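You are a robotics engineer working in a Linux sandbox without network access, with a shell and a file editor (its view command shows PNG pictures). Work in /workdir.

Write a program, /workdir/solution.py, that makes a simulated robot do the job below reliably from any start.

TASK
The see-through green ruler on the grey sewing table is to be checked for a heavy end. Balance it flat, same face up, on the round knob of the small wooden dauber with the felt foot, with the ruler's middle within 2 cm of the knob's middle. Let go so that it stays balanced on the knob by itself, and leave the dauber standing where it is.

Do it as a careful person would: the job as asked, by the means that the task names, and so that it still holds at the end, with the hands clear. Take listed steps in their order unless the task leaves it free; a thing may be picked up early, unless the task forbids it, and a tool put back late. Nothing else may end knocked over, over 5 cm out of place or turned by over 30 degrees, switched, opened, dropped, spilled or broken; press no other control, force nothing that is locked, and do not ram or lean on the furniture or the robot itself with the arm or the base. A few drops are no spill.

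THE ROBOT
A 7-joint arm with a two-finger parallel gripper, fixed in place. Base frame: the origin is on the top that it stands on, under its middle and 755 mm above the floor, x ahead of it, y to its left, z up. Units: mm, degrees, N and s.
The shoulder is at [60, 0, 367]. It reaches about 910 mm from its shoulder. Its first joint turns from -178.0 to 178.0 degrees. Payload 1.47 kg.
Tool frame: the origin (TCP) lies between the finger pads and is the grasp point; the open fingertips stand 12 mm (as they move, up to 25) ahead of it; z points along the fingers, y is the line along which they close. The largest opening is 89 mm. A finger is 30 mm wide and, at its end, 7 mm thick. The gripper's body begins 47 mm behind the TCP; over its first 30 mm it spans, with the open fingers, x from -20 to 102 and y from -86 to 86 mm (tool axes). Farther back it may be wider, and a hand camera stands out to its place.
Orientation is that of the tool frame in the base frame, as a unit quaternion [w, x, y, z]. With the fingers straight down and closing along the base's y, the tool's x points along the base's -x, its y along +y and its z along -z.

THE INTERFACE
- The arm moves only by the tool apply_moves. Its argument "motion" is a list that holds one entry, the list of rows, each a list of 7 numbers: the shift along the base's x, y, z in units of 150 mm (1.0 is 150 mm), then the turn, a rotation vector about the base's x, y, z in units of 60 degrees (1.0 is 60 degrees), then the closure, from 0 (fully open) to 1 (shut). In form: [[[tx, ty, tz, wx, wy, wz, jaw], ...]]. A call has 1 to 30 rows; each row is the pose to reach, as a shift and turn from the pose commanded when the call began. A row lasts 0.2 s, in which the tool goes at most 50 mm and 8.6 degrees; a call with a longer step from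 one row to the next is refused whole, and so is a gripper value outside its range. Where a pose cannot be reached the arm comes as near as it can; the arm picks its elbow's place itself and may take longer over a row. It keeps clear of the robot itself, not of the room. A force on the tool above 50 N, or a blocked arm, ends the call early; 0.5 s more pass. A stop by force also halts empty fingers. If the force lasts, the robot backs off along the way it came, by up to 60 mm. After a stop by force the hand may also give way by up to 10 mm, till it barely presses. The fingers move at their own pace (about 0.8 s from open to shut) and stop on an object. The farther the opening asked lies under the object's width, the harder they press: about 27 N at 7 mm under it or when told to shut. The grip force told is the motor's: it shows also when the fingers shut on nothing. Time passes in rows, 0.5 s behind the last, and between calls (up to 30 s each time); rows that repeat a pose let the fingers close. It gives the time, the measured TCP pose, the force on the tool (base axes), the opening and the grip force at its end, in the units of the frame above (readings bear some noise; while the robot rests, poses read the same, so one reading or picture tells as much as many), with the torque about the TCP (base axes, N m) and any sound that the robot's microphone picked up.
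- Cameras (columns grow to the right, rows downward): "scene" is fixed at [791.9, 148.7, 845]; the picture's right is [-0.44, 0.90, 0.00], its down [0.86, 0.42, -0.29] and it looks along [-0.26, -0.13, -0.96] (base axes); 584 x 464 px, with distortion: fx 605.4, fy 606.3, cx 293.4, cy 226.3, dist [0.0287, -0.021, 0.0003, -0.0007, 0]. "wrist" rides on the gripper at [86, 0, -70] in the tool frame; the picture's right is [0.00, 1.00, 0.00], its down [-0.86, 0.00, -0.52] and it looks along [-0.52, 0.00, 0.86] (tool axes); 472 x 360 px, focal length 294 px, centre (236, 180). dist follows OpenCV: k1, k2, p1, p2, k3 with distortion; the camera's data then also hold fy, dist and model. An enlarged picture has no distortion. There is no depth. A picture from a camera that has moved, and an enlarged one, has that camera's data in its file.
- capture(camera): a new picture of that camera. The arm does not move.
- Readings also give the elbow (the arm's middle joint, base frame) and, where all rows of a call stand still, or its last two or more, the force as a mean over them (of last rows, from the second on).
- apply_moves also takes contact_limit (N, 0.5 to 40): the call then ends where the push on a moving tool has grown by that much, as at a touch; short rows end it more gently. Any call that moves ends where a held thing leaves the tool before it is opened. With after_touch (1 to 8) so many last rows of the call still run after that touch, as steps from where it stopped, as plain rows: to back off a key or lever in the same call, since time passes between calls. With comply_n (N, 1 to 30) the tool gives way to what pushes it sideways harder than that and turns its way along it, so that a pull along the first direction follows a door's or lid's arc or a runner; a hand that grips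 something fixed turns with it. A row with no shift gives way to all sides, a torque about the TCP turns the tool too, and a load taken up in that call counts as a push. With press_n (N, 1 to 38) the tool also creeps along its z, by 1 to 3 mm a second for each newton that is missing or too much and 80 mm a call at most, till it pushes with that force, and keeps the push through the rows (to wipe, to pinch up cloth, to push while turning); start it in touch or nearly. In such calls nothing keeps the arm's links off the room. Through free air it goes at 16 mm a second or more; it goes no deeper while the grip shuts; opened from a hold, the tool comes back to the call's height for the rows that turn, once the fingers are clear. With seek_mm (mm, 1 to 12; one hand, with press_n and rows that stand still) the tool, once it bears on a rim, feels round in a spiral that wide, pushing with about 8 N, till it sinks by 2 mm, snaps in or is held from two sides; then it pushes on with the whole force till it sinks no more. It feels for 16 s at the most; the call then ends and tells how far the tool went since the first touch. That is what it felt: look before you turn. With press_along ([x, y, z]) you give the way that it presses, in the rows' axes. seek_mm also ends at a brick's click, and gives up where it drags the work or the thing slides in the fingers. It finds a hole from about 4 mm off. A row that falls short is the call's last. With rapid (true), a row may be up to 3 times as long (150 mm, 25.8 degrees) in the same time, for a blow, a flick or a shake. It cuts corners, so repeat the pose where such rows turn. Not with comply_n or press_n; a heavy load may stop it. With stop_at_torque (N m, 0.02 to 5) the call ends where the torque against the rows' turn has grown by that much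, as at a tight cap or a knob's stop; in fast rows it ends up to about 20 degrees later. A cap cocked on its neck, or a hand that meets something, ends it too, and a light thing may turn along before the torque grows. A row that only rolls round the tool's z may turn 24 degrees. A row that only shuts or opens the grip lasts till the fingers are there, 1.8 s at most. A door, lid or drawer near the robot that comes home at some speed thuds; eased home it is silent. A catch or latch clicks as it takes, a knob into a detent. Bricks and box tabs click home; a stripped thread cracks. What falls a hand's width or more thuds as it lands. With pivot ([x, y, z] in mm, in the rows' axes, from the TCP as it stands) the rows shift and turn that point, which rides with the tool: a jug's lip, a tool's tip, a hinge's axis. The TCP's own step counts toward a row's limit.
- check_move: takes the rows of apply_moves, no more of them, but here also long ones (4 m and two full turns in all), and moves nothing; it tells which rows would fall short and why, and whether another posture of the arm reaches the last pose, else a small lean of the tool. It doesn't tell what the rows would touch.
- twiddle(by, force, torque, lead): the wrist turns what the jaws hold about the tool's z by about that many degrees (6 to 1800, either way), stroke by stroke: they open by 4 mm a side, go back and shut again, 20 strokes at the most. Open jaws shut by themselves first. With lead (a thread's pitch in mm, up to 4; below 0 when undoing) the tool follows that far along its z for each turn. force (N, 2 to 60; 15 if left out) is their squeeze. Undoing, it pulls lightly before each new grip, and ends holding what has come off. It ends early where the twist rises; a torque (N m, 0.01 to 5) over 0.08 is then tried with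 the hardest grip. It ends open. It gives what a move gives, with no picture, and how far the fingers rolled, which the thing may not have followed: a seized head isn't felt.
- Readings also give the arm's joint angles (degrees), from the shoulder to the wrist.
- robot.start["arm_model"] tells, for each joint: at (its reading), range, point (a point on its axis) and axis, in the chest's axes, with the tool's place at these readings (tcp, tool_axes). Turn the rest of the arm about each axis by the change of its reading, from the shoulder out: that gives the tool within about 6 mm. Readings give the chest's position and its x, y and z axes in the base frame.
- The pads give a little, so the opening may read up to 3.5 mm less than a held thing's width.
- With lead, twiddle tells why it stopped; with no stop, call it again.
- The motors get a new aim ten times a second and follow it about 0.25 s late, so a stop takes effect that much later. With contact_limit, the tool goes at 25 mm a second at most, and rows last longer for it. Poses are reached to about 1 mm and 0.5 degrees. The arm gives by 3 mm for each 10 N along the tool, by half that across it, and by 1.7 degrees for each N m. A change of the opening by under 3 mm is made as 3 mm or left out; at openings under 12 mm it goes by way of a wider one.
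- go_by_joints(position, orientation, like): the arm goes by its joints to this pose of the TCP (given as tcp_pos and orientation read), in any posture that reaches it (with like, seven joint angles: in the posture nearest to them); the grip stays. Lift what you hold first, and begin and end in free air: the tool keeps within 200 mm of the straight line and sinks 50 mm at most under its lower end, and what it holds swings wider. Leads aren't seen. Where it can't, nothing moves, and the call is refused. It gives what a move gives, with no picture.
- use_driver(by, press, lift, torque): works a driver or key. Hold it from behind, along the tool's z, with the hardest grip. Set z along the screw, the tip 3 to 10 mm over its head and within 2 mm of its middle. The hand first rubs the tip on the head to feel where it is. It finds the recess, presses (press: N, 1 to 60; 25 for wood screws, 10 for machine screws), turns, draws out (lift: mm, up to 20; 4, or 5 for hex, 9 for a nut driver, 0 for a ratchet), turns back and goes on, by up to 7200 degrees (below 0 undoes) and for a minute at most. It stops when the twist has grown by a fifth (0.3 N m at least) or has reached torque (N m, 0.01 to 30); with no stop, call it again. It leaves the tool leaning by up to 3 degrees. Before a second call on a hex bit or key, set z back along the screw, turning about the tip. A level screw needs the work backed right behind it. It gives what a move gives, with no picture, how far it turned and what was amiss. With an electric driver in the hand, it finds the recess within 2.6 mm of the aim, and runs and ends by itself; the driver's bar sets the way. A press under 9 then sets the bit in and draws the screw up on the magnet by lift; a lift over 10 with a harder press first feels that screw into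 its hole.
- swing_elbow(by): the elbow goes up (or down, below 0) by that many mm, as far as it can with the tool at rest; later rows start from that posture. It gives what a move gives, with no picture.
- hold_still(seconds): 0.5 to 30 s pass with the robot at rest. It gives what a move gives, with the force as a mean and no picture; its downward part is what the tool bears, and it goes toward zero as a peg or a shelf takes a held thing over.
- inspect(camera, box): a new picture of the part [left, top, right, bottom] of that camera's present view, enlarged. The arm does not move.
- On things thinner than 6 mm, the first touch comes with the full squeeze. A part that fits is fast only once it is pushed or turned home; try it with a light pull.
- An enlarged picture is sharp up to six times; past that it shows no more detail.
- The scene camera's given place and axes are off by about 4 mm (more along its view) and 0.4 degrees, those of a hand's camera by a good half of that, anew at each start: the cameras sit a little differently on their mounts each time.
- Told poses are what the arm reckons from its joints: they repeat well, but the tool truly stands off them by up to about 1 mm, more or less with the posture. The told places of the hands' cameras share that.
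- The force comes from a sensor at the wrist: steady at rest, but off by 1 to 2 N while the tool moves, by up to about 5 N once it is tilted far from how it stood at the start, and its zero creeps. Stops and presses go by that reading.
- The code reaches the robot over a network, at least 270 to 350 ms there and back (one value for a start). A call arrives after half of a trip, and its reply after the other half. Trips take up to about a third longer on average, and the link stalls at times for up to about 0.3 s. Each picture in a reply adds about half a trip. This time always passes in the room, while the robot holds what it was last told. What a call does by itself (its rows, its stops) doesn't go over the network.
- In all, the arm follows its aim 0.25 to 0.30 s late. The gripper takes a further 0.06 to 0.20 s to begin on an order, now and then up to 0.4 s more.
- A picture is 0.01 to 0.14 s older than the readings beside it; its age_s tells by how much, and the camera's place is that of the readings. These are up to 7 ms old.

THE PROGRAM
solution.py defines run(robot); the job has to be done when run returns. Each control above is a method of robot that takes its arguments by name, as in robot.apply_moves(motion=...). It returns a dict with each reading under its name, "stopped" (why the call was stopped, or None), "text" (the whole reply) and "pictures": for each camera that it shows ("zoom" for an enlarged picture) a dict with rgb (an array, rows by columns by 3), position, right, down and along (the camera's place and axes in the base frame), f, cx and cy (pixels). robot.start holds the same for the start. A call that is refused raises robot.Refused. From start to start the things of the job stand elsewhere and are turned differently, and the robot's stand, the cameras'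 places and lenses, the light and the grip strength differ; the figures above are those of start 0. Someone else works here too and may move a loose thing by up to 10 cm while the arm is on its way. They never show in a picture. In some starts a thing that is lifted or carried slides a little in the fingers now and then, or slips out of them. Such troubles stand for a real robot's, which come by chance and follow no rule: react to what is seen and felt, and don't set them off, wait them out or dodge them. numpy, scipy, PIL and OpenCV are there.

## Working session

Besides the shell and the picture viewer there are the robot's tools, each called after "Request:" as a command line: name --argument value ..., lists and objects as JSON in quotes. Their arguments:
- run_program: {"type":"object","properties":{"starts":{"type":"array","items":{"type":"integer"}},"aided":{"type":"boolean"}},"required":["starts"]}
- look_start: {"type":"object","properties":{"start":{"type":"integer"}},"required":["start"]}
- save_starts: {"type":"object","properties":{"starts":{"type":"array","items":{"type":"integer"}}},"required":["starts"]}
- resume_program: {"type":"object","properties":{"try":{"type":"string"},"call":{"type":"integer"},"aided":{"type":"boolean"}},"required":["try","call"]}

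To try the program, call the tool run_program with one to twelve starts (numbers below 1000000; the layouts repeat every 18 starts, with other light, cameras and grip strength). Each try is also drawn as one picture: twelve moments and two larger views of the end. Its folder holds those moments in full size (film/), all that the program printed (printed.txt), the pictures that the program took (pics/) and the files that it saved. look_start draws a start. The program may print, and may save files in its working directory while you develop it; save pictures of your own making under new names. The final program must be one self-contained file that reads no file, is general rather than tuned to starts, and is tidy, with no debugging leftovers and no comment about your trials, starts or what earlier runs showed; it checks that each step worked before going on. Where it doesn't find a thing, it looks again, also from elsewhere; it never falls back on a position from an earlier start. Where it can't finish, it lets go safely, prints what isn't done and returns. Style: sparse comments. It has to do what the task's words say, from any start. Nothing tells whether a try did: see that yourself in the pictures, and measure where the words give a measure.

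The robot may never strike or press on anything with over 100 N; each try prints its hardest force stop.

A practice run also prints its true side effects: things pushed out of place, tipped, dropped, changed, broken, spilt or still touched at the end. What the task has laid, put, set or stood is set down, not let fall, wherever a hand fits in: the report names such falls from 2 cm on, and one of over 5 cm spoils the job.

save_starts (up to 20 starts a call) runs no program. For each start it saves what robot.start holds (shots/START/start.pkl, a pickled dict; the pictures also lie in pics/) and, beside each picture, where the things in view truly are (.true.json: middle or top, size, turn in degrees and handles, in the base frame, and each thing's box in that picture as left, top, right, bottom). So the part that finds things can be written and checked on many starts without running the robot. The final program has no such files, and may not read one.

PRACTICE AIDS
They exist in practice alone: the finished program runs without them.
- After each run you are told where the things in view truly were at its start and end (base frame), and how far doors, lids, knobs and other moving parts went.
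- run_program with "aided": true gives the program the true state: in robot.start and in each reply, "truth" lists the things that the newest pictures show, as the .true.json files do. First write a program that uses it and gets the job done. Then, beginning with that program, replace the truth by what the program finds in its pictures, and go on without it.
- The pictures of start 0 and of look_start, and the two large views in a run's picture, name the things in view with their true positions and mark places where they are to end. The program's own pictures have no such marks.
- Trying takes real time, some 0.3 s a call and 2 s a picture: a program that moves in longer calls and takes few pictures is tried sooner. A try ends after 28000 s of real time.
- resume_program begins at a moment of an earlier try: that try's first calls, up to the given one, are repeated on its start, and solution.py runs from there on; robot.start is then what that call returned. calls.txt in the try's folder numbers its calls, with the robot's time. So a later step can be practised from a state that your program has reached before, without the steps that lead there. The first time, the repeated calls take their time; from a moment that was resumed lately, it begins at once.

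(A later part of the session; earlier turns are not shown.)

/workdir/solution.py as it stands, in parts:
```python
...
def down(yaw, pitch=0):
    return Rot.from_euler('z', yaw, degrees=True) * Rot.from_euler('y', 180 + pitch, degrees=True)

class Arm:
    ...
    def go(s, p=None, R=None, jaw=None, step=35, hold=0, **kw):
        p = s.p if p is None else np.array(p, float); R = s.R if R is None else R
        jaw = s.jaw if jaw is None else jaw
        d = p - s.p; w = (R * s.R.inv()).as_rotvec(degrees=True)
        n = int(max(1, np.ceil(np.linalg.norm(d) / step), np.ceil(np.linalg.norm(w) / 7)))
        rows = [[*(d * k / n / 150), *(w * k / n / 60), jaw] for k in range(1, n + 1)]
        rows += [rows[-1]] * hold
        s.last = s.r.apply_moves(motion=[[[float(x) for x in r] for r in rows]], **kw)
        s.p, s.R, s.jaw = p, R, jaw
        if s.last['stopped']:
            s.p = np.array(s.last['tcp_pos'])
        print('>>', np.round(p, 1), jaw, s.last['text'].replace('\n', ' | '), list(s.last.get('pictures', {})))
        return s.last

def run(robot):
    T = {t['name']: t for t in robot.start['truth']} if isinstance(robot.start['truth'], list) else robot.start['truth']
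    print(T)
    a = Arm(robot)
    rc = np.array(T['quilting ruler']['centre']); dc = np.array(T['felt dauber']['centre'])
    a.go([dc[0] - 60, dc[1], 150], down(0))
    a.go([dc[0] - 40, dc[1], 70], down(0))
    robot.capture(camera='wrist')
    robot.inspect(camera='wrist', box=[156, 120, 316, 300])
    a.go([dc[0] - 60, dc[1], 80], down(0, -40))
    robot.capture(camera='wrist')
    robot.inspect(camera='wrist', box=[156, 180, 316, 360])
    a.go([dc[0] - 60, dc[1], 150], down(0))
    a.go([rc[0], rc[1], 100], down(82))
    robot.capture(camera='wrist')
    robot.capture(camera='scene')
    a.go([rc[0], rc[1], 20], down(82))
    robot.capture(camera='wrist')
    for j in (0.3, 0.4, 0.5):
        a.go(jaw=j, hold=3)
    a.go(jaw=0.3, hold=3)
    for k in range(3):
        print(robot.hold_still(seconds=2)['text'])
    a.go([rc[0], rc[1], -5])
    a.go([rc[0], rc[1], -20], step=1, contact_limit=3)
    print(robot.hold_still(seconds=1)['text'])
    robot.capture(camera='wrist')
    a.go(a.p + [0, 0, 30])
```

```bash
cd /workdir/runs/002_start0; ls . pics film; cat calls.txt; grep -E '^>>|mean force|ft_torque|^\{' printed.txt | sed -e 's/| joint angles.*chest axes[^|]*//' | cut -c1-300
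```

```text
.:
calls.txt
film
film.png
pics
printed.txt
solution.py

film:
00_0s.png
01_7s.png
02_7s.png
03_13s.png
04_17s.png
05_24s.png
06_24s.png
07_30s.png
08_36s.png
09_42s.png
10_42s.png
11_44s.png

pics:
000_scene.json
000_scene.png
000_wrist.json
000_wrist.png
004_wrist.json
004_wrist.png
005_zoom.json
005_zoom.png
007_wrist.json
007_wrist.png
008_zoom.json
008_zoom.png
012_wrist.json
012_wrist.png
013_scene.json
013_scene.png
015_wrist.json
015_wrist.png
030_wrist.json
030_wrist.png
1 4.2 s apply_moves
2 6.5 s apply_moves
3 6.8 s capture
4 7.4 s inspect
5 9.8 s apply_moves
6 10.1 s capture
7 10.7 s inspect
8 12.9 s apply_moves
9 16.2 s apply_moves
10 16.5 s capture
11 17.1 s capture
12 18.9 s apply_moves
13 19.2 s capture
14 21.7 s apply_moves
15 23.6 s apply_moves
16 25.7 s apply_moves
17 27.5 s apply_moves
18 30.4 s hold_still
19 33.2 s hold_still
20 36.0 s hold_still
21 37.1 s apply_moves
22 40.4 s apply_moves
23 42.3 s hold_still
24 42.6 s capture
25 44.0 s apply_moves
{'quilting ruler': {'name': 'quilting ruler', 'centre': [680.0, -95.0, -33.0], 'size': [200.0, 50.0, 4.0], 'yaw': -98.0, 'tilt': 0, 'foot_top_z': [-35.0, -31.0]}, 'felt dauber': {'name': 'felt dauber', 'centre': [730.0, 250.0, -4.0], 'size': [44.0, 44.0, 62.0], 'yaw': -90.0, 'tilt': 0, 'foot_top_z':
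>> [670. 250. 150.] 0.0 t: 4.2 | tcp_pos: [670.6, 249.8, 150.3] | orientation: [0.001, 0.0, 1.0, 0.0] | wrist_force: [-0.2, -0.1, 0.0] | ft_torque: [0.01, -0.03, -0.01] | gripper_width: 88.7 | finger_force: 0.0 
>> [690. 250.  70.] 0.0 t: 6.5 | tcp_pos: [690.1, 250.3, 70.2] | orientation: [0.001, 0.0, 1.0, 0.0] | wrist_force: [-0.1, -0.1, -0.1] | ft_torque: [0.02, -0.02, -0.01] | gripper_width: 88.7 | finger_force: 0.1 
>> [670. 250.  80.] 0.0 t: 9.8 | tcp_pos: [669.9, 251.1, 80.5] | orientation: [0.341, -0.001, 0.94, 0.001] | wrist_force: [-0.1, -0.1, -0.6] | ft_torque: [-0.01, -0.08, 0.05] | gripper_width: 88.7 | finger_force: 0.0 
>> [670. 250. 150.] 0.0 t: 12.9 | tcp_pos: [669.7, 250.7, 150.1] | orientation: [-0.002, 0.0, 1.0, -0.001] | wrist_force: [-0.1, 0.1, -0.6] | ft_torque: [-0.01, 0.0, -0.01] | gripper_width: 88.7 | finger_force: 0.0 
>> [680. -95. 100.] 0.0 t: 16.2 | tcp_pos: [679.5, -93.7, 99.7] | orientation: [-0.001, -0.658, 0.753, -0.001] | wrist_force: [0.5, 0.1, -0.6] | ft_torque: [-0.01, 0.07, 0.0] | gripper_width: 88.7 | finger_force: 0.0 
>> [680. -95.  20.] 0.0 t: 18.9 | tcp_pos: [679.5, -94.4, 20.0] | orientation: [0.0, -0.656, 0.755, 0.0] | wrist_force: [0.0, -0.5, -0.1] | ft_torque: [0.06, 0.0, 0.0] | gripper_width: 88.7 | finger_force: 0.0 
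>> [680. -95.  20.] 0.3 t: 21.7 | tcp_pos: [679.6, -94.5, 20.4] | orientation: [0.0, -0.656, 0.755, -0.001] | wrist_force: [-0.4, -0.4, -0.1] | mean force: [-0.11, -0.44, -0.19] | ft_torque: [0.05, -0.06, 0.0] | gripper_width: 61.9 | finger_force: 0.0 
>> [680. -95.  20.] 0.4 t: 23.6 | tcp_pos: [679.6, -94.5, 20.4] | orientation: [0.0, -0.656, 0.755, -0.001] | wrist_force: [-0.2, -0.2, -0.5] | mean force: [-0.11, -0.44, -0.22] | ft_torque: [0.03, -0.03, 0.0] | gripper_width: 52.8 | finger_force: 0.0 
>> [680. -95.  20.] 0.5 t: 25.7 | tcp_pos: [679.6, -94.5, 20.4] | orientation: [0.0, -0.656, 0.755, -0.001] | wrist_force: [-0.1, -0.5, -0.3] | mean force: [-0.1, -0.48, -0.27] | ft_torque: [0.07, -0.02, 0.01] | gripper_width: 44.8 | finger_force: 0.1 
>> [680. -95.  20.] 0.3 t: 27.5 | tcp_pos: [679.6, -94.5, 20.3] | orientation: [0.0, -0.656, 0.755, -0.001] | wrist_force: [-0.3, -0.4, -0.4] | mean force: [-0.14, -0.43, -0.29] | ft_torque: [0.06, -0.05, 0.0] | gripper_width: 61.9 | finger_force: 0.0 
mean force: [-0.19, -0.42, -0.3]
ft_torque: [0.06, -0.02, 0.0]
mean force: [-0.21, -0.41, -0.3]
ft_torque: [0.06, -0.04, 0.0]
mean force: [-0.22, -0.45, -0.33]
ft_torque: [0.05, -0.04, 0.01]
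>> [680. -95.  -5.] 0.3 t: 37.1 | tcp_pos: [680.2, -95.1, -4.2] | orientation: [0.0, -0.656, 0.755, -0.001] | wrist_force: [-0.4, -0.4, -0.3] | ft_torque: [0.06, -0.06, 0.0] | gripper_width: 61.9 | finger_force: 0.0 
>> [680. -95. -20.] 0.3 t: 40.4 | tcp_pos: [680.5, -95.0, -13.8] | orientation: [0.0, -0.656, 0.755, 0.0] | wrist_force: [-0.3, -0.2, 0.3] | ft_torque: [0.02, -0.03, 0.0] | gripper_width: 61.9 | finger_force: 0.4 | stopped in row 12: the force on the tool changed by as much as was asked; the command
mean force: [-0.21, -0.09, 0.15]
ft_torque: [0.01, 0.0, 0.0]
>> [680.5 -95.   16.2] 0.3 t: 44.0 | tcp_pos: [680.2, -94.5, 16.7] | orientation: [0.0, -0.656, 0.755, -0.001] | wrist_force: [-0.3, -0.3, -0.5] | ft_torque: [0.04, -0.04, -0.01] | gripper_width: 61.9 | finger_force: 0.1 
```

View /workdir/runs/002_start0/film.png

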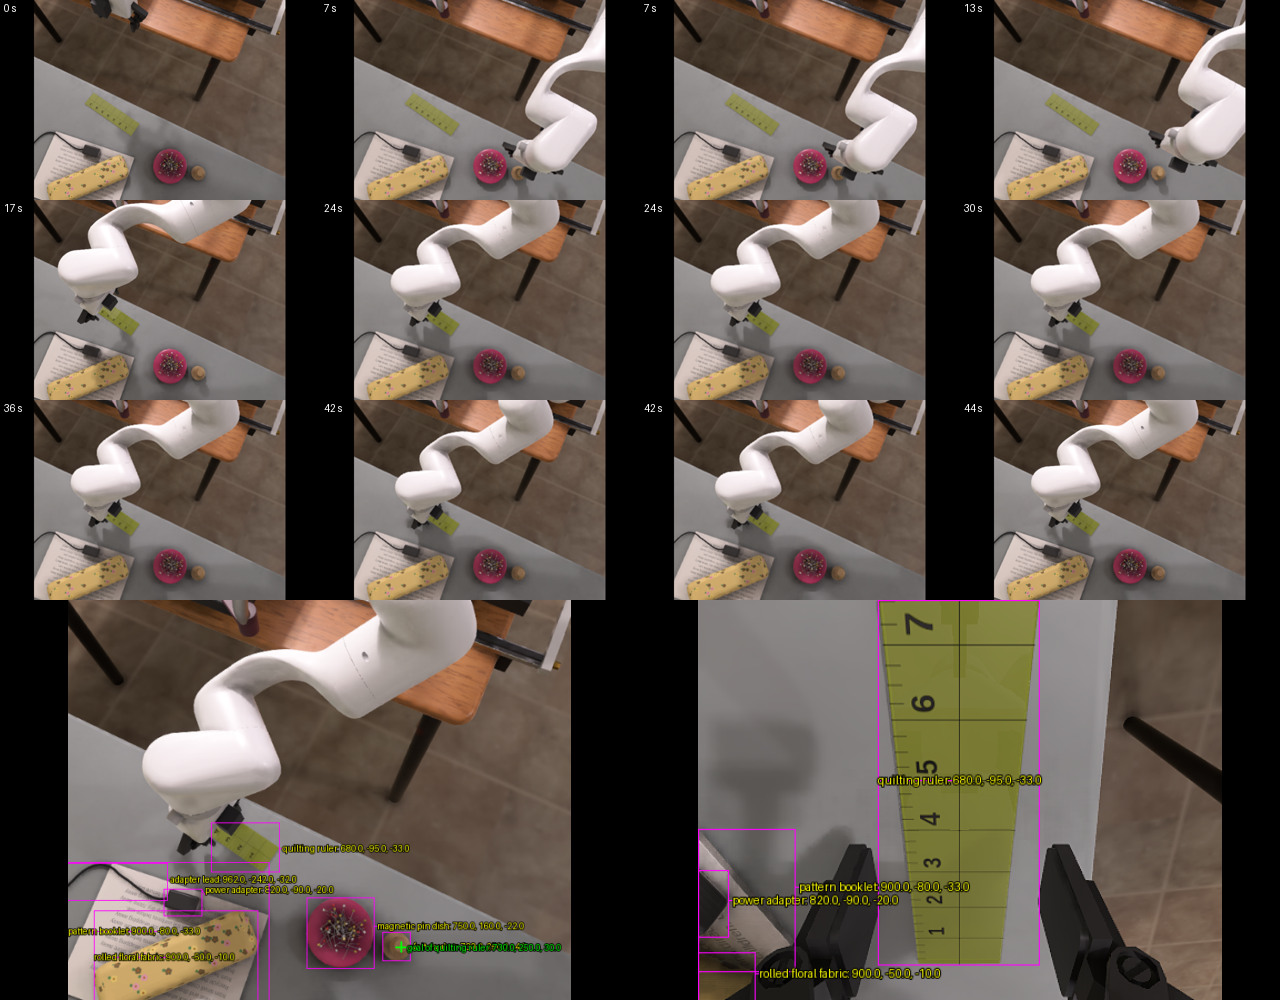

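```bash
cd /workdir/runs/002_start0/pics; cat 005_zoom.json; echo; cat 008_zoom.json; python3 -c "
import cv2,numpy as np
def L(n,h=480):
    i=cv2.imread(n); print(n,i.shape); return cv2.resize(i,(int(i.shape[1]*h/i.shape[0]),h),interpolation=cv2.INTER_CUBIC)
a=np.hstack([L('004_wrist.png'),L('005_zoom.png'),L('012_wrist.png')]);b=np.hstack([L('007_wrist.png'),L('008_zoom.png'),L('030_wrist.png')])
cv2.imwrite('/workdir/v.png',np.vstack([a,b]))"
```

```text
{"position": [604.0, 250.7, 141.6], "right": [-0.0014, 1.0, 0.0003], "down": [0.8554, 0.001, 0.518], "along": [0.518, 0.001, -0.8554], "f": 588.8, "cx": 236.0, "cy": 120.0, "age_s": 0.031}
{"position": [559.1, 250.9, 80.6], "right": [-0.0035, 1.0, 0.0013], "down": [0.3264, -0.0, 0.9452], "along": [0.9452, 0.0038, -0.3264], "f": 588.8, "cx": 236.0, "cy": 0.0, "age_s": 0.047}004_wrist.png (360, 472, 3)
005_zoom.png (360, 472, 3)
012_wrist.png (360, 472, 3)
007_wrist.png (360, 472, 3)
008_zoom.png (360, 472, 3)
030_wrist.png (360, 472, 3)
```

View /workdir/v.png

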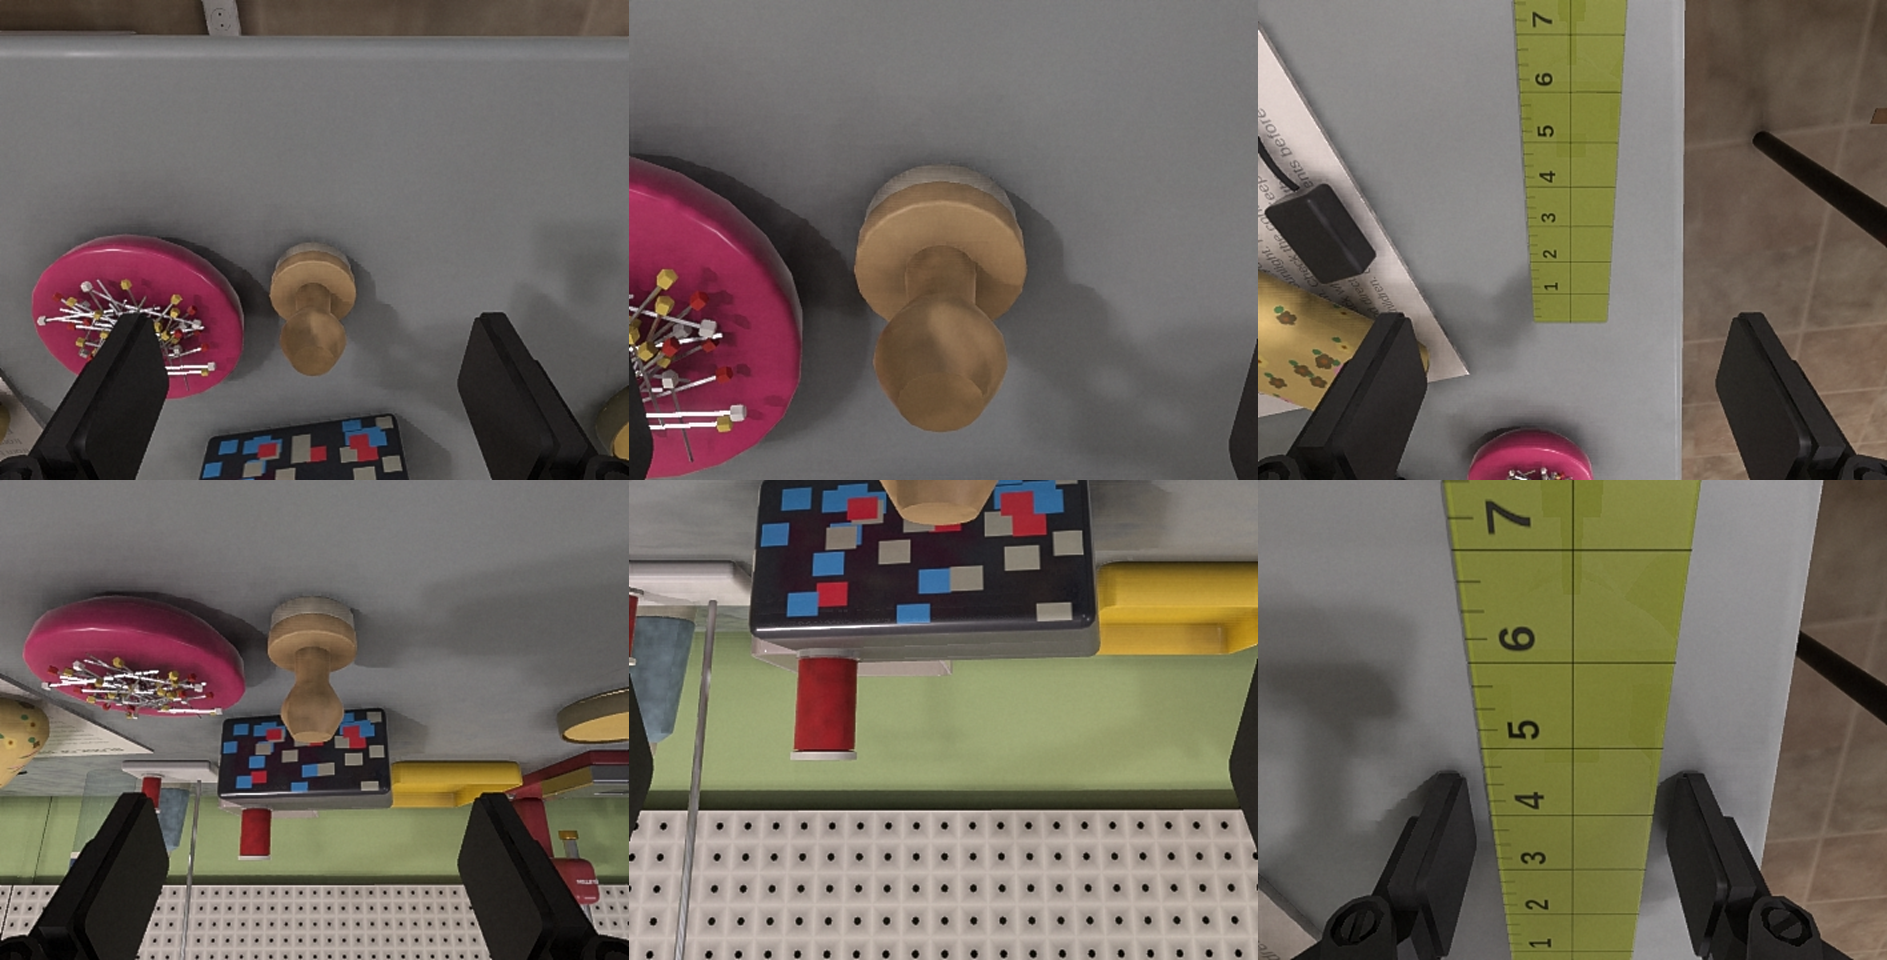

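```bash
cd /workdir; python3 - <<'E'
s=open('solution.py').read()
s=s[:s.index('def run(robot)')]
s=s.replace("""print('>>', np.round(p, 1), jaw, s.last['text'].replace('\\n', ' | '), list(s.last.get('pictures', {})))""","""L=s.last; print('>>', np.round(p, 1), round(jaw,2), L['t'], L['tcp_pos'], L['wrist_force'], L.get('mean force'), L['ft_torque'], L['gripper_width'], L['finger_force'], L['elbow'], str(L['stopped'])[:30])""")
open('lib0.py','w').write(s)
s+='''def run(robot):
    T = {t['name']: t for t in robot.start['truth']}
    a = Arm(robot)
    rc = np.array(T['quilting ruler']['centre']); dc = np.array(T['felt dauber']['centre'])
    yaw = T['quilting ruler']['yaw'] + 180
    a.go([rc[0], rc[1], 100], down(yaw))
    a.go([760, rc[1]-200, 0]) if False else None
    for j in (0.0, 0.1, 0.2, 0.3, 0.36):
        a.go([rc[0], rc[1], -3], jaw=j, hold=4)
        a.go([rc[0], rc[1], -28], step=1, contact_limit=2)
        print(robot.hold_still(seconds=0.5)['mean force'])
    zt = a.last['tcp_pos'][2]
    a.go([rc[0], rc[1], zt + 1.5], hold=2)
    f0 = robot.hold_still(seconds=2); print(f0['mean force'])
    a.go(jaw=0.5, hold=4)
    robot.capture(camera='wrist')
    a.go(a.p + [0, 0, 10], step=3)
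    f1 = robot.hold_still(seconds=2); print(f1['mean force'], f1['truth'][0] if 'truth' in f1 else None)
    r = robot.capture(camera='wrist'); print(r['truth'][0])
    a.go(a.p + [0, 0, 100], step=15)
    a.go([dc[0], dc[1], a.p[2]], step=20)
    r = robot.capture(camera='wrist'); print(r['truth'][:2])
    a.go([dc[0], dc[1], zt + 1.5 + 62 + 6], step=10, hold=1)
    r = robot.capture(camera='wrist'); print(r['truth'][:2])
    for k in range(14):
        a.go(a.p - [0, 0, 0.5], hold=3)
    r = robot.capture(camera='wrist'); print(r['truth'][:2])
    a.go(jaw=0.3, hold=4)
    r = robot.capture(camera='wrist'); print(r['truth'][:2])
    a.go(jaw=0, hold=4)
    a.go(a.p + [0, 0, 100], step=15)
    robot.hold_still(seconds=3)
    r = robot.capture(camera='wrist'); print(r['truth'][:2])
'''
open('solution.py','w').write(s)
E
```

```text
(no output)
```

Request:
run_program --starts '[0]' --aided true

```text
start 0: the program ran to its end; ended at 99 s after 49 calls; force stops 0; side effects: frame plate was changed; picture: runs/003_start0/film.png
truly, at the start (base frame, mm): quilting ruler middle [680.0, -95.0, -33.0], turned -98.0 degrees; felt dauber middle [730.0, 250.0, -4.0], turned -90.0 degrees; power adapter middle [820.0, -90.0, -20.0], turned -80.0 degrees
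truly, at the end (base frame, mm): quilting ruler middle [730.0, 250.0, 29.0], turned -98.0 degrees; magnetic pin dish middle [750.0, 160.0, -22.0], turned -90.0 degrees; clip tin middle [910.0, 250.0, 0.0], turned -78.0 degrees; open tin of leather balm middle [850.0, 500.0, -26.0], turned -90.0 degrees; rolled floral fabric middle [900.0, -50.0, -10.0], turned -42.0 degrees; power adapter middle [820.0, -90.0, -20.0], turned -80.0 degrees; pattern booklet middle [900.0, -80.0, -33.0], turned -82.0 degrees
-0.64] [0.02, -0.01, 0.01] 50.0 15.8 [341.0, 98.1, 381.2] None
>> [730.  250.   52.9] 0.5 74.7 [729.6, 249.9, 53.4] [0.2, -0.4, -0.6] [0.17, -0.24, -0.59] [0.05, 0.02, 0.0] 50.0 15.6 [341.0, 98.1, 381.2] None
>> [730.  250.   52.4] 0.5 76.3 [729.7, 249.8, 52.1] [0.1, -0.3, -0.7] [0.1, -0.23, -0.67] [0.04, 0.02, 0.0] 50.0 15.8 [341.1, 98.0, 380.0] None
>> [730.  250.   51.9] 0.5 78.0 [729.7, 249.8, 52.1] [0.1, -0.1, -0.5] [0.08, -0.18, -0.6] [0.01, 0.01, 0.0] 50.0 16.0 [341.1, 98.0, 380.0] None
>> [730.  250.   51.4] 0.5 79.7 [729.7, 249.8, 52.1] [-0.1, -0.3, -0.6] [0.06, -0.17, -0.57] [0.03, -0.01, 0.0] 50.0 16.2 [341.1, 98.0, 380.0] None
>> [730.  250.   50.9] 0.5 81.4 [729.6, 250.0, 51.0] [-0.4, -0.1, -0.6] [-0.13, -0.1, -0.55] [0.01, -0.05, 0.0] 50.0 16.1 [341.0, 97.9, 379.0] None
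>> [730.  250.   50.4] 0.5 83.1 [729.6, 250.0, 51.0] [-0.2, -0.3, -0.6] [-0.17, -0.09, -0.55] [0.04, -0.02, 0.0] 50.0 16.5 [341.0, 97.9, 379.0] None
>> [730.  250.   49.9] 0.5 84.8 [729.8, 250.1, 50.6] [-0.1, -0.3, 1.1] [-0.25, -0.26, 0.72] [0.05, -0.03, 0.0] 50.0 14.9 [341.0, 97.9, 379.0] None
>> [730.  250.   49.4] 0.5 86.5 [729.8, 250.1, 50.6] [-0.1, -0.3, 1.4] [-0.01, -0.16, 1.4] [0.05, -0.03, 0.0] 50.0 15.8 [341.0, 97.9, 379.0] None
[{'name': 'quilting ruler', 'centre': [730.0, 250.0, 29.0], 'size': [200.0, 50.0, 4.0], 'yaw': -98.0, 'tilt': 0, 'foot_top_z': [27.0, 31.0]}, {'name': 'felt dauber', 'centre': [730.0, 250.0, -4.0], 'size': [44.0, 44.0, 62.0], 'yaw': -90.0, 'tilt': 0, 'foot_top_z': [-35.0, 27.0]}]
>> [730.  250.   49.4] 0.3 89.3 [729.6, 250.0, 49.6] [-0.4, -0.1, -0.4] [-0.16, -0.14, -0.05] [0.0, -0.06, 0.0] 62.3 0.1 [341.0, 97.9, 378.1] None
[{'name': 'quilting ruler', 'centre': [730.0, 250.0, 29.0], 'size': [200.0, 50.0, 4.0], 'yaw': -98.0, 'tilt': 0, 'foot_top_z': [27.0, 31.0]}, {'name': 'felt dauber', 'centre': [730.0, 250.0, -4.0], 'size': [44.0, 44.0, 62.0], 'yaw': -90.0, 'tilt': 0, 'foot_top_z': [-35.0, 27.0]}]
>> [730.  250.   49.4] 0 92.0 [729.6, 250.0, 49.6] [-0.3, -0.1, -0.3] [-0.17, -0.11, -0.32] [0.01, -0.06, 0.0] 88.7 0.0 [341.0, 97.9, 378.1] None
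>> [730.  250.  149.4] 0 94.4 [729.1, 249.6, 148.8] [0.0, -0.1, -0.7] None [0.01, 0.0, 0.0] 88.7 0.1 [334.1, 95.1, 436.1] None
[{'name': 'quilting ruler', 'centre': [730.0, 250.0, 29.0], 'size': [200.0, 50.0, 4.0], 'yaw': -98.0, 'tilt': 0, 'foot_top_z': [27.0, 31.0]}, {'name': 'felt dauber', 'centre': [730.0, 250.0, -4.0], 'size': [44.0, 44.0, 62.0], 'yaw': -90.0, 'tilt': 0, 'foot_top_z': [-35.0, 27.0]}]
```

```bash
cd /workdir/runs/003_start0; cut -c1-260 printed.txt | head -42; ls film
```

```text
>> [680. -95. 100.] 0.0 3.2 [680.8, -94.5, 100.4] [0.2, -0.1, 0.2] None [0.01, 0.02, 0.0] 88.7 0.1 [304.1, -61.1, 525.9] None
>> [680. -95.  -3.] 0.0 5.5 [680.2, -94.8, -2.9] [-0.2, -0.2, 0.0] [-0.08, -0.48, -0.4] [0.02, -0.03, 0.0] 88.7 0.0 [332.9, -66.1, 466.1] None
>> [680. -95. -28.] 0.0 10.8 [680.3, -94.2, -22.2] [0.0, -0.2, 0.3] None [0.05, 0.0, -0.01] 88.7 0.4 [338.0, -65.9, 452.0] stopped in row 22: the force o
[-0.06, -0.12, 0.35]
>> [680. -95.  -3.] 0.1 14.0 [679.7, -95.4, -3.8] [-0.2, -0.3, -0.1] [-0.26, -0.22, -0.09] [0.03, -0.02, 0.0] 80.0 0.1 [332.9, -66.3, 466.0] None
>> [680. -95. -28.] 0.1 18.7 [679.6, -95.6, -18.9] [0.1, -0.4, 0.7] None [0.06, 0.02, 0.0] 80.0 0.1 [337.0, -65.9, 454.0] stopped in row 19: the force o
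[0.03, -0.41, 0.59]
>> [680. -95.  -3.] 0.2 21.9 [680.1, -95.3, -3.0] [0.1, -0.3, 0.1] [-0.06, -0.3, 0.0] [0.04, 0.01, 0.0] 70.9 0.1 [332.9, -65.0, 466.1] None
>> [680. -95. -28.] 0.2 26.0 [680.6, -95.3, -16.2] [0.0, -0.6, 0.2] None [0.08, -0.03, 0.0] 71.2 0.1 [337.1, -64.9, 456.0] stopped in row 16: the force o
[-0.23, -0.42, 0.12]
>> [680. -95.  -3.] 0.3 29.2 [679.5, -94.6, -3.5] [-0.3, -0.2, -0.5] [-0.29, -0.29, -0.14] [0.03, -0.04, 0.0] 61.9 0.1 [332.9, -64.0, 466.0] None
>> [680. -95. -28.] 0.3 32.7 [679.6, -95.0, -13.9] [-0.4, -0.2, 0.2] None [0.05, -0.04, 0.01] 61.9 0.1 [336.1, -64.2, 459.1] stopped in row 13: the force o
[-0.4, -0.34, 0.0]
>> [680. -95.  -3.] 0.36 35.9 [679.9, -94.3, -3.1] [-0.1, -0.1, -0.3] [-0.24, -0.15, -0.27] [0.0, -0.01, 0.0] 56.8 0.1 [332.9, -63.1, 466.0] None
>> [680. -95. -28.] 0.36 39.3 [680.2, -94.4, -13.1] [-0.5, -0.2, 0.3] None [0.03, -0.05, 0.0] 56.8 0.1 [335.9, -63.3, 458.8] stopped in row 12: the force o
[-0.43, -0.24, 0.0]
>> [680.  -95.  -11.6] 0.36 42.1 [679.4, -95.6, -12.0] [-0.3, 0.1, -0.3] [-0.26, -0.17, -0.23] [-0.01, -0.04, 0.0] 56.8 0.0 [336.0, -63.9, 460.0] None
[-0.12, -0.07, -0.21]
>> [680.  -95.  -11.6] 0.5 47.2 [679.9, -95.6, -11.3] [0.0, -0.3, 1.0] [-0.29, -0.17, 0.62] [0.04, -0.03, 0.01] 50.0 15.7 [336.0, -63.9, 460.0] None
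>> [680.  -95.   -1.6] 0.5 49.5 [678.8, -94.9, -1.1] [-0.1, -0.2, -0.7] None [0.03, -0.02, 0.0] 50.0 16.0 [333.0, -63.1, 468.0] None
[-0.05, -0.21, -0.78] {'name': 'quilting ruler', 'centre': [679.0, -94.0, -23.0], 'size': [200.0, 50.0, 4.0], 'yaw': -98.0, 'tilt': 0, 'foot_top_z': [-25.0, -22.0]}
{'name': 'quilting ruler', 'centre': [679.0, -94.0, -23.0], 'size': [200.0, 50.0, 4.0], 'yaw': -98.0, 'tilt': 0, 'foot_top_z': [-25.0, -22.0]}
>> [680.  -95.   98.4] 0.5 55.1 [679.5, -94.9, 98.9] [0.2, -0.5, -1.0] None [0.07, 0.03, 0.0] 50.0 15.8 [305.0, -57.0, 527.0] None
>> [730.  250.   98.4] 0.5 59.6 [729.9, 249.2, 98.4] [-0.3, -0.2, -0.8] None [0.02, -0.03, 0.01] 50.0 16.4 [338.0, 95.0, 411.9] None
[{'name': 'quilting ruler', 'centre': [730.0, 251.0, 77.0], 'size': [200.0, 50.0, 4.0], 'yaw': -98.0, 'tilt': 0, 'foot_top_z': [75.0, 78.0]}, {'name': 'felt dauber', 'centre': [730.0, 250.0, -4.0], 'size': [44.0, 44.0, 62.0], 'yaw': -90.0, 'tilt': 0, 'foot_top
>> [730.  250.   56.4] 0.5 62.3 [729.8, 250.1, 56.4] [-0.3, 0.0, -1.1] None [0.01, -0.04, 0.0] 50.0 15.7 [341.1, 98.1, 383.0] None
[{'name': 'quilting ruler', 'centre': [730.0, 250.0, 35.0], 'size': [200.0, 50.0, 4.0], 'yaw': -98.0, 'tilt': 0, 'foot_top_z': [33.0, 37.0]}, {'name': 'felt dauber', 'centre': [730.0, 250.0, -4.0], 'size': [44.0, 44.0, 62.0], 'yaw': -90.0, 'tilt': 0, 'foot_top
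>> [730.  250.   55.9] 0.5 64.5 [729.8, 250.1, 56.7] [-0.2, -0.3, -0.8] [-0.23, -0.17, -0.82] [0.04, -0.03, 0.0] 50.0 15.6 [341.1, 98.1, 383.0] None
>> [730.  250.   55.4] 0.5 66.2 [729.8, 250.1, 55.3] [-0.2, -0.2, -0.8] [-0.13, -0.23, -0.85] [0.02, -0.02, 0.01] 50.0 15.9 [341.2, 97.9, 381.8] None
>> [730.  250.   54.9] 0.5 67.9 [729.8, 250.1, 55.2] [-0.2, -0.1, -1.0] [-0.14, -0.22, -0.85] [0.01, -0.03, 0.0] 50.0 15.5 [341.2, 97.9, 381.8] None
>> [730.  250.   54.4] 0.5 69.6 [729.7, 249.8, 54.2] [0.0, -0.2, -0.7] [-0.09, -0.17, -0.56] [0.02, 0.01, 0.01] 50.0 16.0 [341.0, 98.1, 381.2] None
>> [730.  250.   53.9] 0.5 71.2 [729.7, 249.8, 54.2] [-0.1, -0.2, -0.6] [-0.02, -0.16, -0.53] [0.02, -0.02, 0.01] 50.0 15.9 [341.0, 98.1, 381.2] None
>> [730.  250.   53.4] 0.5 73.0 [729.6, 249.9, 53.8] [-0.1, -0.2, -0.5] [0.04, -0.21, -0.64] [0.02, -0.01, 0.01] 50.0 15.8 [341.0, 98.1, 381.2] None
>> [730.  250.   52.9] 0.5 74.7 [729.6, 249.9, 53.4] [0.2, -0.4, -0.6] [0.17, -0.24, -0.59] [0.05, 0.02, 0.0] 50.0 15.6 [341.0, 98.1, 381.2] None
>> [730.  250.   52.4] 0.5 76.3 [729.7, 249.8, 52.1] [0.1, -0.3, -0.7] [0.1, -0.23, -0.67] [0.04, 0.02, 0.0] 50.0 15.8 [341.1, 98.0, 380.0] None
>> [730.  250.   51.9] 0.5 78.0 [729.7, 249.8, 52.1] [0.1, -0.1, -0.5] [0.08, -0.18, -0.6] [0.01, 0.01, 0.0] 50.0 16.0 [341.1, 98.0, 380.0] None
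>> [730.  250.   51.4] 0.5 79.7 [729.7, 249.8, 52.1] [-0.1, -0.3, -0.6] [0.06, -0.17, -0.57] [0.03, -0.01, 0.0] 50.0 16.2 [341.1, 98.0, 380.0] None
>> [730.  250.   50.9] 0.5 81.4 [729.6, 250.0, 51.0] [-0.4, -0.1, -0.6] [-0.13, -0.1, -0.55] [0.01, -0.05, 0.0] 50.0 16.1 [341.0, 97.9, 379.0] None
>> [730.  250.   50.4] 0.5 83.1 [729.6, 250.0, 51.0] [-0.2, -0.3, -0.6] [-0.17, -0.09, -0.55] [0.04, -0.02, 0.0] 50.0 16.5 [341.0, 97.9, 379.0] None
>> [730.  250.   49.9] 0.5 84.8 [729.8, 250.1, 50.6] [-0.1, -0.3, 1.1] [-0.25, -0.26, 0.72] [0.05, -0.03, 0.0] 50.0 14.9 [341.0, 97.9, 379.0] None
>> [730.  250.   49.4] 0.5 86.5 [729.8, 250.1, 50.6] [-0.1, -0.3, 1.4] [-0.01, -0.16, 1.4] [0.05, -0.03, 0.0] 50.0 15.8 [341.0, 97.9, 379.0] None
[{'name': 'quilting ruler', 'centre': [730.0, 250.0, 29.0], 'size': [200.0, 50.0, 4.0], 'yaw': -98.0, 'tilt': 0, 'foot_top_z': [27.0, 31.0]}, {'name': 'felt dauber', 'centre': [730.0, 250.0, -4.0], 'size': [44.0, 44.0, 62.0], 'yaw': -90.0, 'tilt': 0, 'foot_top
00_0s.png
01_11s.png
02_19s.png
03_33s.png
04_39s.png
05_52s.png
06_60s.png
07_71s.png
08_76s.png
09_86s.png
10_92s.png
11_99s.png
```

View /workdir/runs/003_start0/film.png

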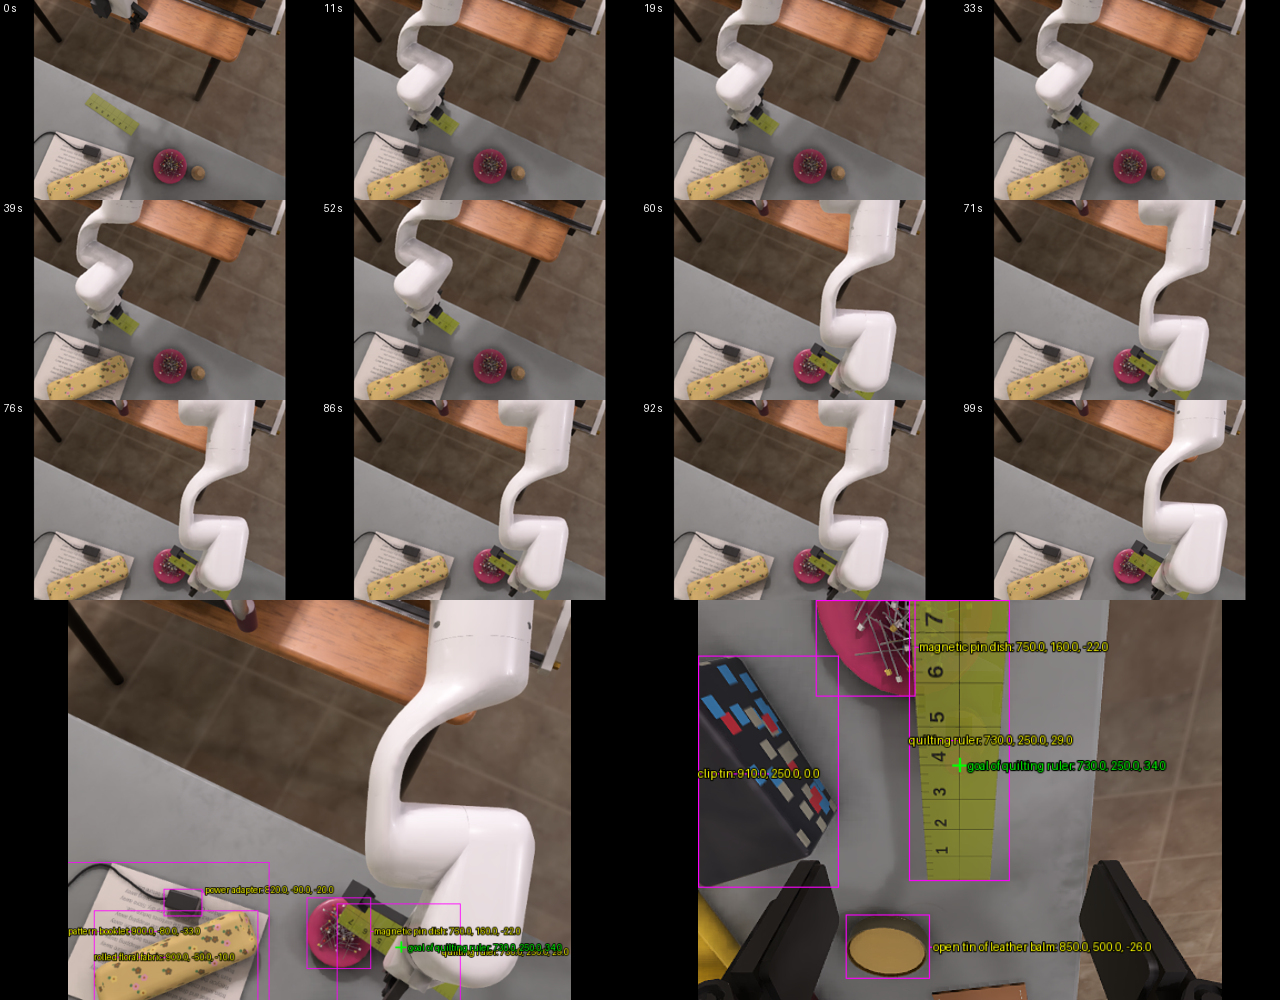

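```bash
cd /workdir; cat shots/*/pics/*.true.json | python3 -c "
import sys,json,re
s=sys.stdin.read()
dec=json.JSONDecoder();i=0;seen={}
while i<len(s):
    o,j=dec.raw_decode(s,i);i=j
    for t in o['things']: seen.setdefault(t['name'],t)
for n,t in seen.items(): print(t)
"; cd runs/003_start0/film; python3 -c "
import cv2,numpy as np
ims=[cv2.imread(n) for n in ['00_0s.png','01_11s.png','05_52s.png','11_99s.png']]
print(ims[0].shape)
cv2.imwrite('/workdir/v.png',np.vstack([np.hstack(ims[:2]),np.hstack(ims[2:])]))"
```

```text
{'name': 'quilting ruler', 'centre': [680.0, -95.0, -33.0], 'size': [200.0, 50.0, 4.0], 'yaw': -98.0, 'tilt': 0, 'foot_top_z': [-35.0, -31.0], 'box': [117, 215, 245, 315]}
{'name': 'felt dauber', 'centre': [730.0, 250.0, -4.0], 'size': [44.0, 44.0, 62.0], 'yaw': -90.0, 'tilt': 0, 'foot_top_z': [-35.0, 27.0], 'box': [365, 385, 397, 418]}
{'name': 'power adapter', 'centre': [820.0, -90.0, -20.0], 'size': [52.0, 30.0, 22.0], 'yaw': -80.0, 'tilt': 0, 'foot_top_z': [-31.0, -9.0], 'box': [111, 335, 155, 366]}
{'name': 'magnetic pin dish', 'centre': [750.0, 160.0, -22.0], 'size': [104.0, 104.0, 26.0], 'yaw': -90.0, 'tilt': 0, 'foot_top_z': [-35.0, -9.0], 'box': [315, 344, 396, 428]}
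{'name': 'quilting frame back left machine clamp', 'centre': [243.0, -250.0, 154.0], 'handles': [[243.0, -249.0, 157.0]], 'moves': 'slides', 'axis': [0.04, -1.0, 0.0], 'now': 0.0, 'shut_open': [0.0, 50.0], 'box': [141, -14, 149, -9]}
{'name': 'quilting frame top carriage', 'centre': [100.0, -354.0, 196.0], 'handles': [[-246.0, -198.0, 397.0], [-239.0, -488.0, 391.0]], 'moves': 'slides', 'axis': [-1.0, -0.04, 0.0], 'now': 0.0, 'shut_open': [0.0, 240.0], 'box': [-11, -14, 191, 94]}
{'name': 'thread spool', 'centre': [920.0, 200.0, 58.0], 'size': [29.0, 28.0, 46.0], 'yaw': 25.0, 'tilt': 0, 'foot_top_z': [35.0, 81.0], 'box': [496, 426, 535, 455]}
{'name': 'clip tin', 'centre': [910.0, 250.0, 0.0], 'size': [140.0, 100.0, 70.0], 'yaw': -78.0, 'tilt': 0, 'foot_top_z': [-35.0, 35.0], 'box': [456, 347, 597, 467]}
{'name': 'open tin of leather balm', 'centre': [850.0, 500.0, -26.0], 'size': [100.0, 95.0, 18.0], 'yaw': -90.0, 'tilt': 0, 'foot_top_z': [-35.0, -17.0]}
{'name': 'quilting frame back left clamp tab', 'centre': [293.0, -241.0, 175.0], 'handles': [[292.0, -231.0, 175.0]], 'moves': 'turns', 'axis': [1.0, 0.04, 0.0], 'pivot': [293.0, -255.0, 175.0], 'now': -0.0, 'shut_open': [0.0, 70.0], 'box': [-6, 38, 21, 54]}
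{'name': 'rolled floral fabric', 'centre': [900.0, -50.0, -10.0], 'size': [250.0, 75.0, 42.0], 'yaw': -42.0, 'tilt': 0, 'foot_top_z': [-31.0, 11.0], 'box': [44, 337, 208, 411]}
{'name': 'pattern booklet', 'centre': [900.0, -80.0, -33.0], 'size': [280.0, 210.0, 4.0], 'yaw': -82.0, 'tilt': 0, 'foot_top_z': [-35.0, -31.0], 'box': [6, 268, 226, 468]}
(400, 640, 3)
```

View /workdir/v.png

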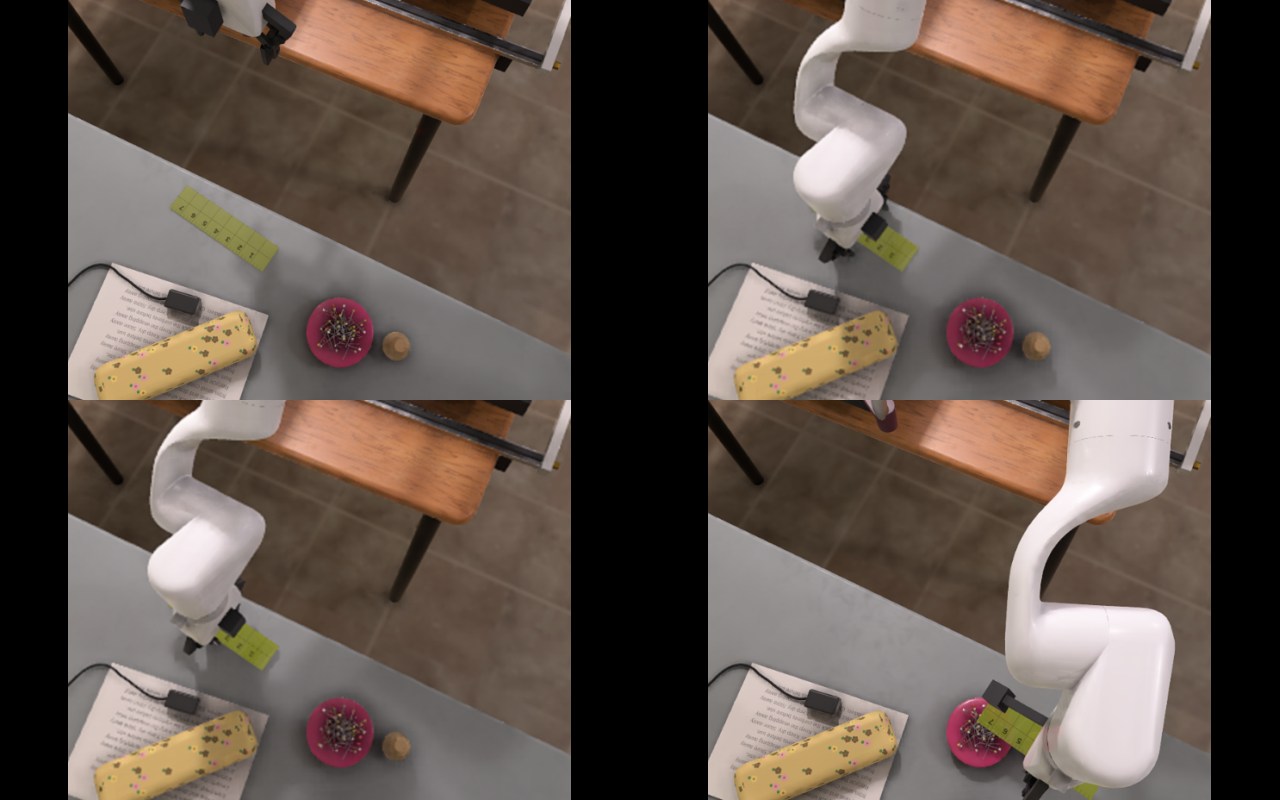

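```bash
cd /workdir; cp solution.py exp_aided1.py; cat lib0.py > solution.py; cat >> solution.py <<'E'
def run(robot):
    for k in range(4):
        robot.hold_still(seconds=30)
    r = robot.capture(camera='scene'); print(r['truth'])
E
```

```text
(no output)
```

Request:
run_program --starts '[0]' --aided true

```text
start 0: the program ran to its end; ended at 124 s after 5 calls; force stops 0; side effects: none; picture: runs/004_start0/film.png
truly, at the start (base frame, mm): quilting ruler middle [680.0, -95.0, -33.0], turned -98.0 degrees; felt dauber middle [730.0, 250.0, -4.0], turned -90.0 degrees; power adapter middle [820.0, -90.0, -20.0], turned -80.0 degrees
truly, at the end (base frame, mm): quilting ruler middle [680.0, -95.0, -33.0], turned -98.0 degrees; felt dauber middle [730.0, 250.0, -4.0], turned -90.0 degrees; power adapter middle [820.0, -90.0, -20.0], turned -80.0 degrees
[{'name': 'quilting ruler', 'centre': [680.0, -95.0, -33.0], 'size': [200.0, 50.0, 4.0], 'yaw': -98.0, 'tilt': 0, 'foot_top_z': [-35.0, -31.0]}, {'name': 'felt dauber', 'centre': [730.0, 250.0, -4.0], 'size': [44.0, 44.0, 62.0], 'yaw': -90.0, 'tilt': 0, 'foot_top_z': [-35.0, 27.0]}, {'name': 'power adapter', 'centre': [820.0, -90.0, -20.0], 'size': [52.0, 30.0, 22.0], 'yaw': -80.0, 'tilt': 0, 'foot_top_z': [-31.0, -9.0]}]
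```

```bash
cd /workdir; cat lib0.py > solution.py; cat >> solution.py <<'E'
def run(robot):
    a = Arm(robot)
    a.go([520, 150, 350], down(90))
    a.go([520, 200, 380], down(200))
    a.go([480, 200, 400], down(225, -35))
    r = robot.capture(camera='wrist'); print([t for t in r['truth'] if 'frame' in t['name']])
    print(r['text'])
    a.go([520, 0, 400], down(210, -25))
    r = robot.capture(camera='wrist'); print([t for t in r['truth'] if 'frame' in t['name']])
    a.go([480, -250, 420], down(180, -25))
    r = robot.capture(camera='wrist'); print([t for t in r['truth'] if 'frame' in t['name']])
    a.go([400, 300, 420], down(250, -40))
    r = robot.capture(camera='wrist'); print([t for t in r['truth'] if 'frame' in t['name']])
E
```

```text
(no output)
```

Request:
run_program --starts '[0]' --aided true

```text
start 0: the program ran to its end; ended at 21 s after 10 calls; force stops 0; side effects: none; picture: runs/005_start0/film.png
truly, at the start (base frame, mm): quilting ruler middle [680.0, -95.0, -33.0], turned -98.0 degrees; felt dauber middle [730.0, 250.0, -4.0], turned -90.0 degrees; power adapter middle [820.0, -90.0, -20.0], turned -80.0 degrees
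truly, at the end (base frame, mm): quilting ruler middle [680.0, -95.0, -33.0], turned -98.0 degrees; felt dauber middle [730.0, 250.0, -4.0], turned -90.0 degrees
truly, parts that move: quilting frame back left clamp tab turns from 0 (shut) to 70 (open) degrees: -0 at the start, -0 to -0 on the way, -0 at the end; quilting frame back left machine clamp slides from 0 (shut) to 50 (open) mm: 0 at the start, 0 to 0 on the way, 0 at the end; quilting frame back right machine clamp slides from 0 (shut) to 50 (open) mm: 0 at the start, 0 to 0 on the way, 0 at the end; quilting frame back right clamp tab turns from 0 (shut) to 70 (open) degrees: -0 at the start, -0 to -0 on the way, -0 at the end
>> [520. 150. 350.] 0.0 3.4 [519.8, 150.5, 350.3] [-0.2, -0.3, -0.1] None [0.05, -0.04, -0.01] 88.7 0.1 [119.1, 16.9, 657.9] None
>> [520. 200. 380.] 0.0 7.5 [519.7, 200.5, 380.1] [-0.4, -0.5, -0.5] None [0.08, -0.06, 0.0] 88.7 0.0 [130.9, 22.9, 655.1] None
>> [480. 200. 400.] 0.0 9.8 [479.7, 200.4, 400.1] [-0.5, 0.3, 0.6] None [-0.03, -0.07, 0.04] 88.7 0.0 [240.3, 72.2, 592.8] None
[]
taken
>> [520.   0. 400.] 0.0 12.4 [519.7, -0.3, 399.9] [-0.2, -0.5, -0.1] None [0.03, 0.0, -0.03] 88.7 0.0 [192.9, -0.8, 633.9] None
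[{'name': 'quilting frame back left clamp tab', 'centre': [242.0, -241.0, 175.0], 'handles': [[242.0, -231.0, 175.0]], 'moves': 'turns', 'axis': [1.0, 0.04, 0.0], 'pivot': [243.0, -255.0, 175.0], 'now': -0.0, 'shut_open': [0.0, 70.0]}, {'name': 'quilting frame back left machine clamp', 'centre': [243.0, -250.0, 154.0], 'handles': [[243.0, -249.0, 157.0]], 'moves': 'slides', 'axis': [0.04, -1.0, 0.0], 'now': 0.0, 'shut_open': [0.0, 50.0]}]
>> [ 480. -250.  420.] 0.0 15.4 [479.8, -249.9, 420.2] [0.2, -0.3, 0.2] None [0.04, 0.04, -0.03] 88.7 0.1 [207.9, -68.0, 616.1] None
[{'name': 'quilting frame back left clamp tab', 'centre': [242.0, -241.0, 175.0], 'handles': [[242.0, -231.0, 175.0]], 'moves': 'turns', 'axis': [1.0, 0.04, 0.0], 'pivot': [243.0, -255.0, 175.0], 'now': -0.0, 'shut_open': [0.0, 70.0]}, {'name': 'quilting frame back left machine clamp', 'centre': [243.0, -250.0, 154.0], 'handles': [[243.0, -249.0, 157.0]], 'moves': 'slides', 'axis': [0.04, -1.0, 0.0], 'now': 0.0, 'shut_open': [0.0, 50.0]}, {'name': 'quilting frame back right clamp tab', 'centre': [251.0, -481.0, 175.0], 'handles': [[251.0, -491.0, 175.0]], 'moves': 'turns', 'axis': [-1.0, -0.04, 0.0], 'pivot': [250.0, -467.0, 175.0], 'now': -0.0, 'shut_open': [0.0, 70.0]}, {'name': 'quilting frame back right machine clamp', 'centre': [251.0, -472.0, 154.0], 'handles': [[251.0, -473.0, 157.0]], 'moves': 'slides', 'axis': [-0.04, 1.0, 0.0], 'now': 0.0, 'shut_open': [0.0, 50.0]}]
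>> [400. 300. 420.] 0.0 20.0 [399.5, 300.8, 419.7] [-0.3, 0.6, -0.3] None [-0.13, -0.01, 0.04] 88.7 0.1 [219.0, 121.1, 588.0] None
[]
```

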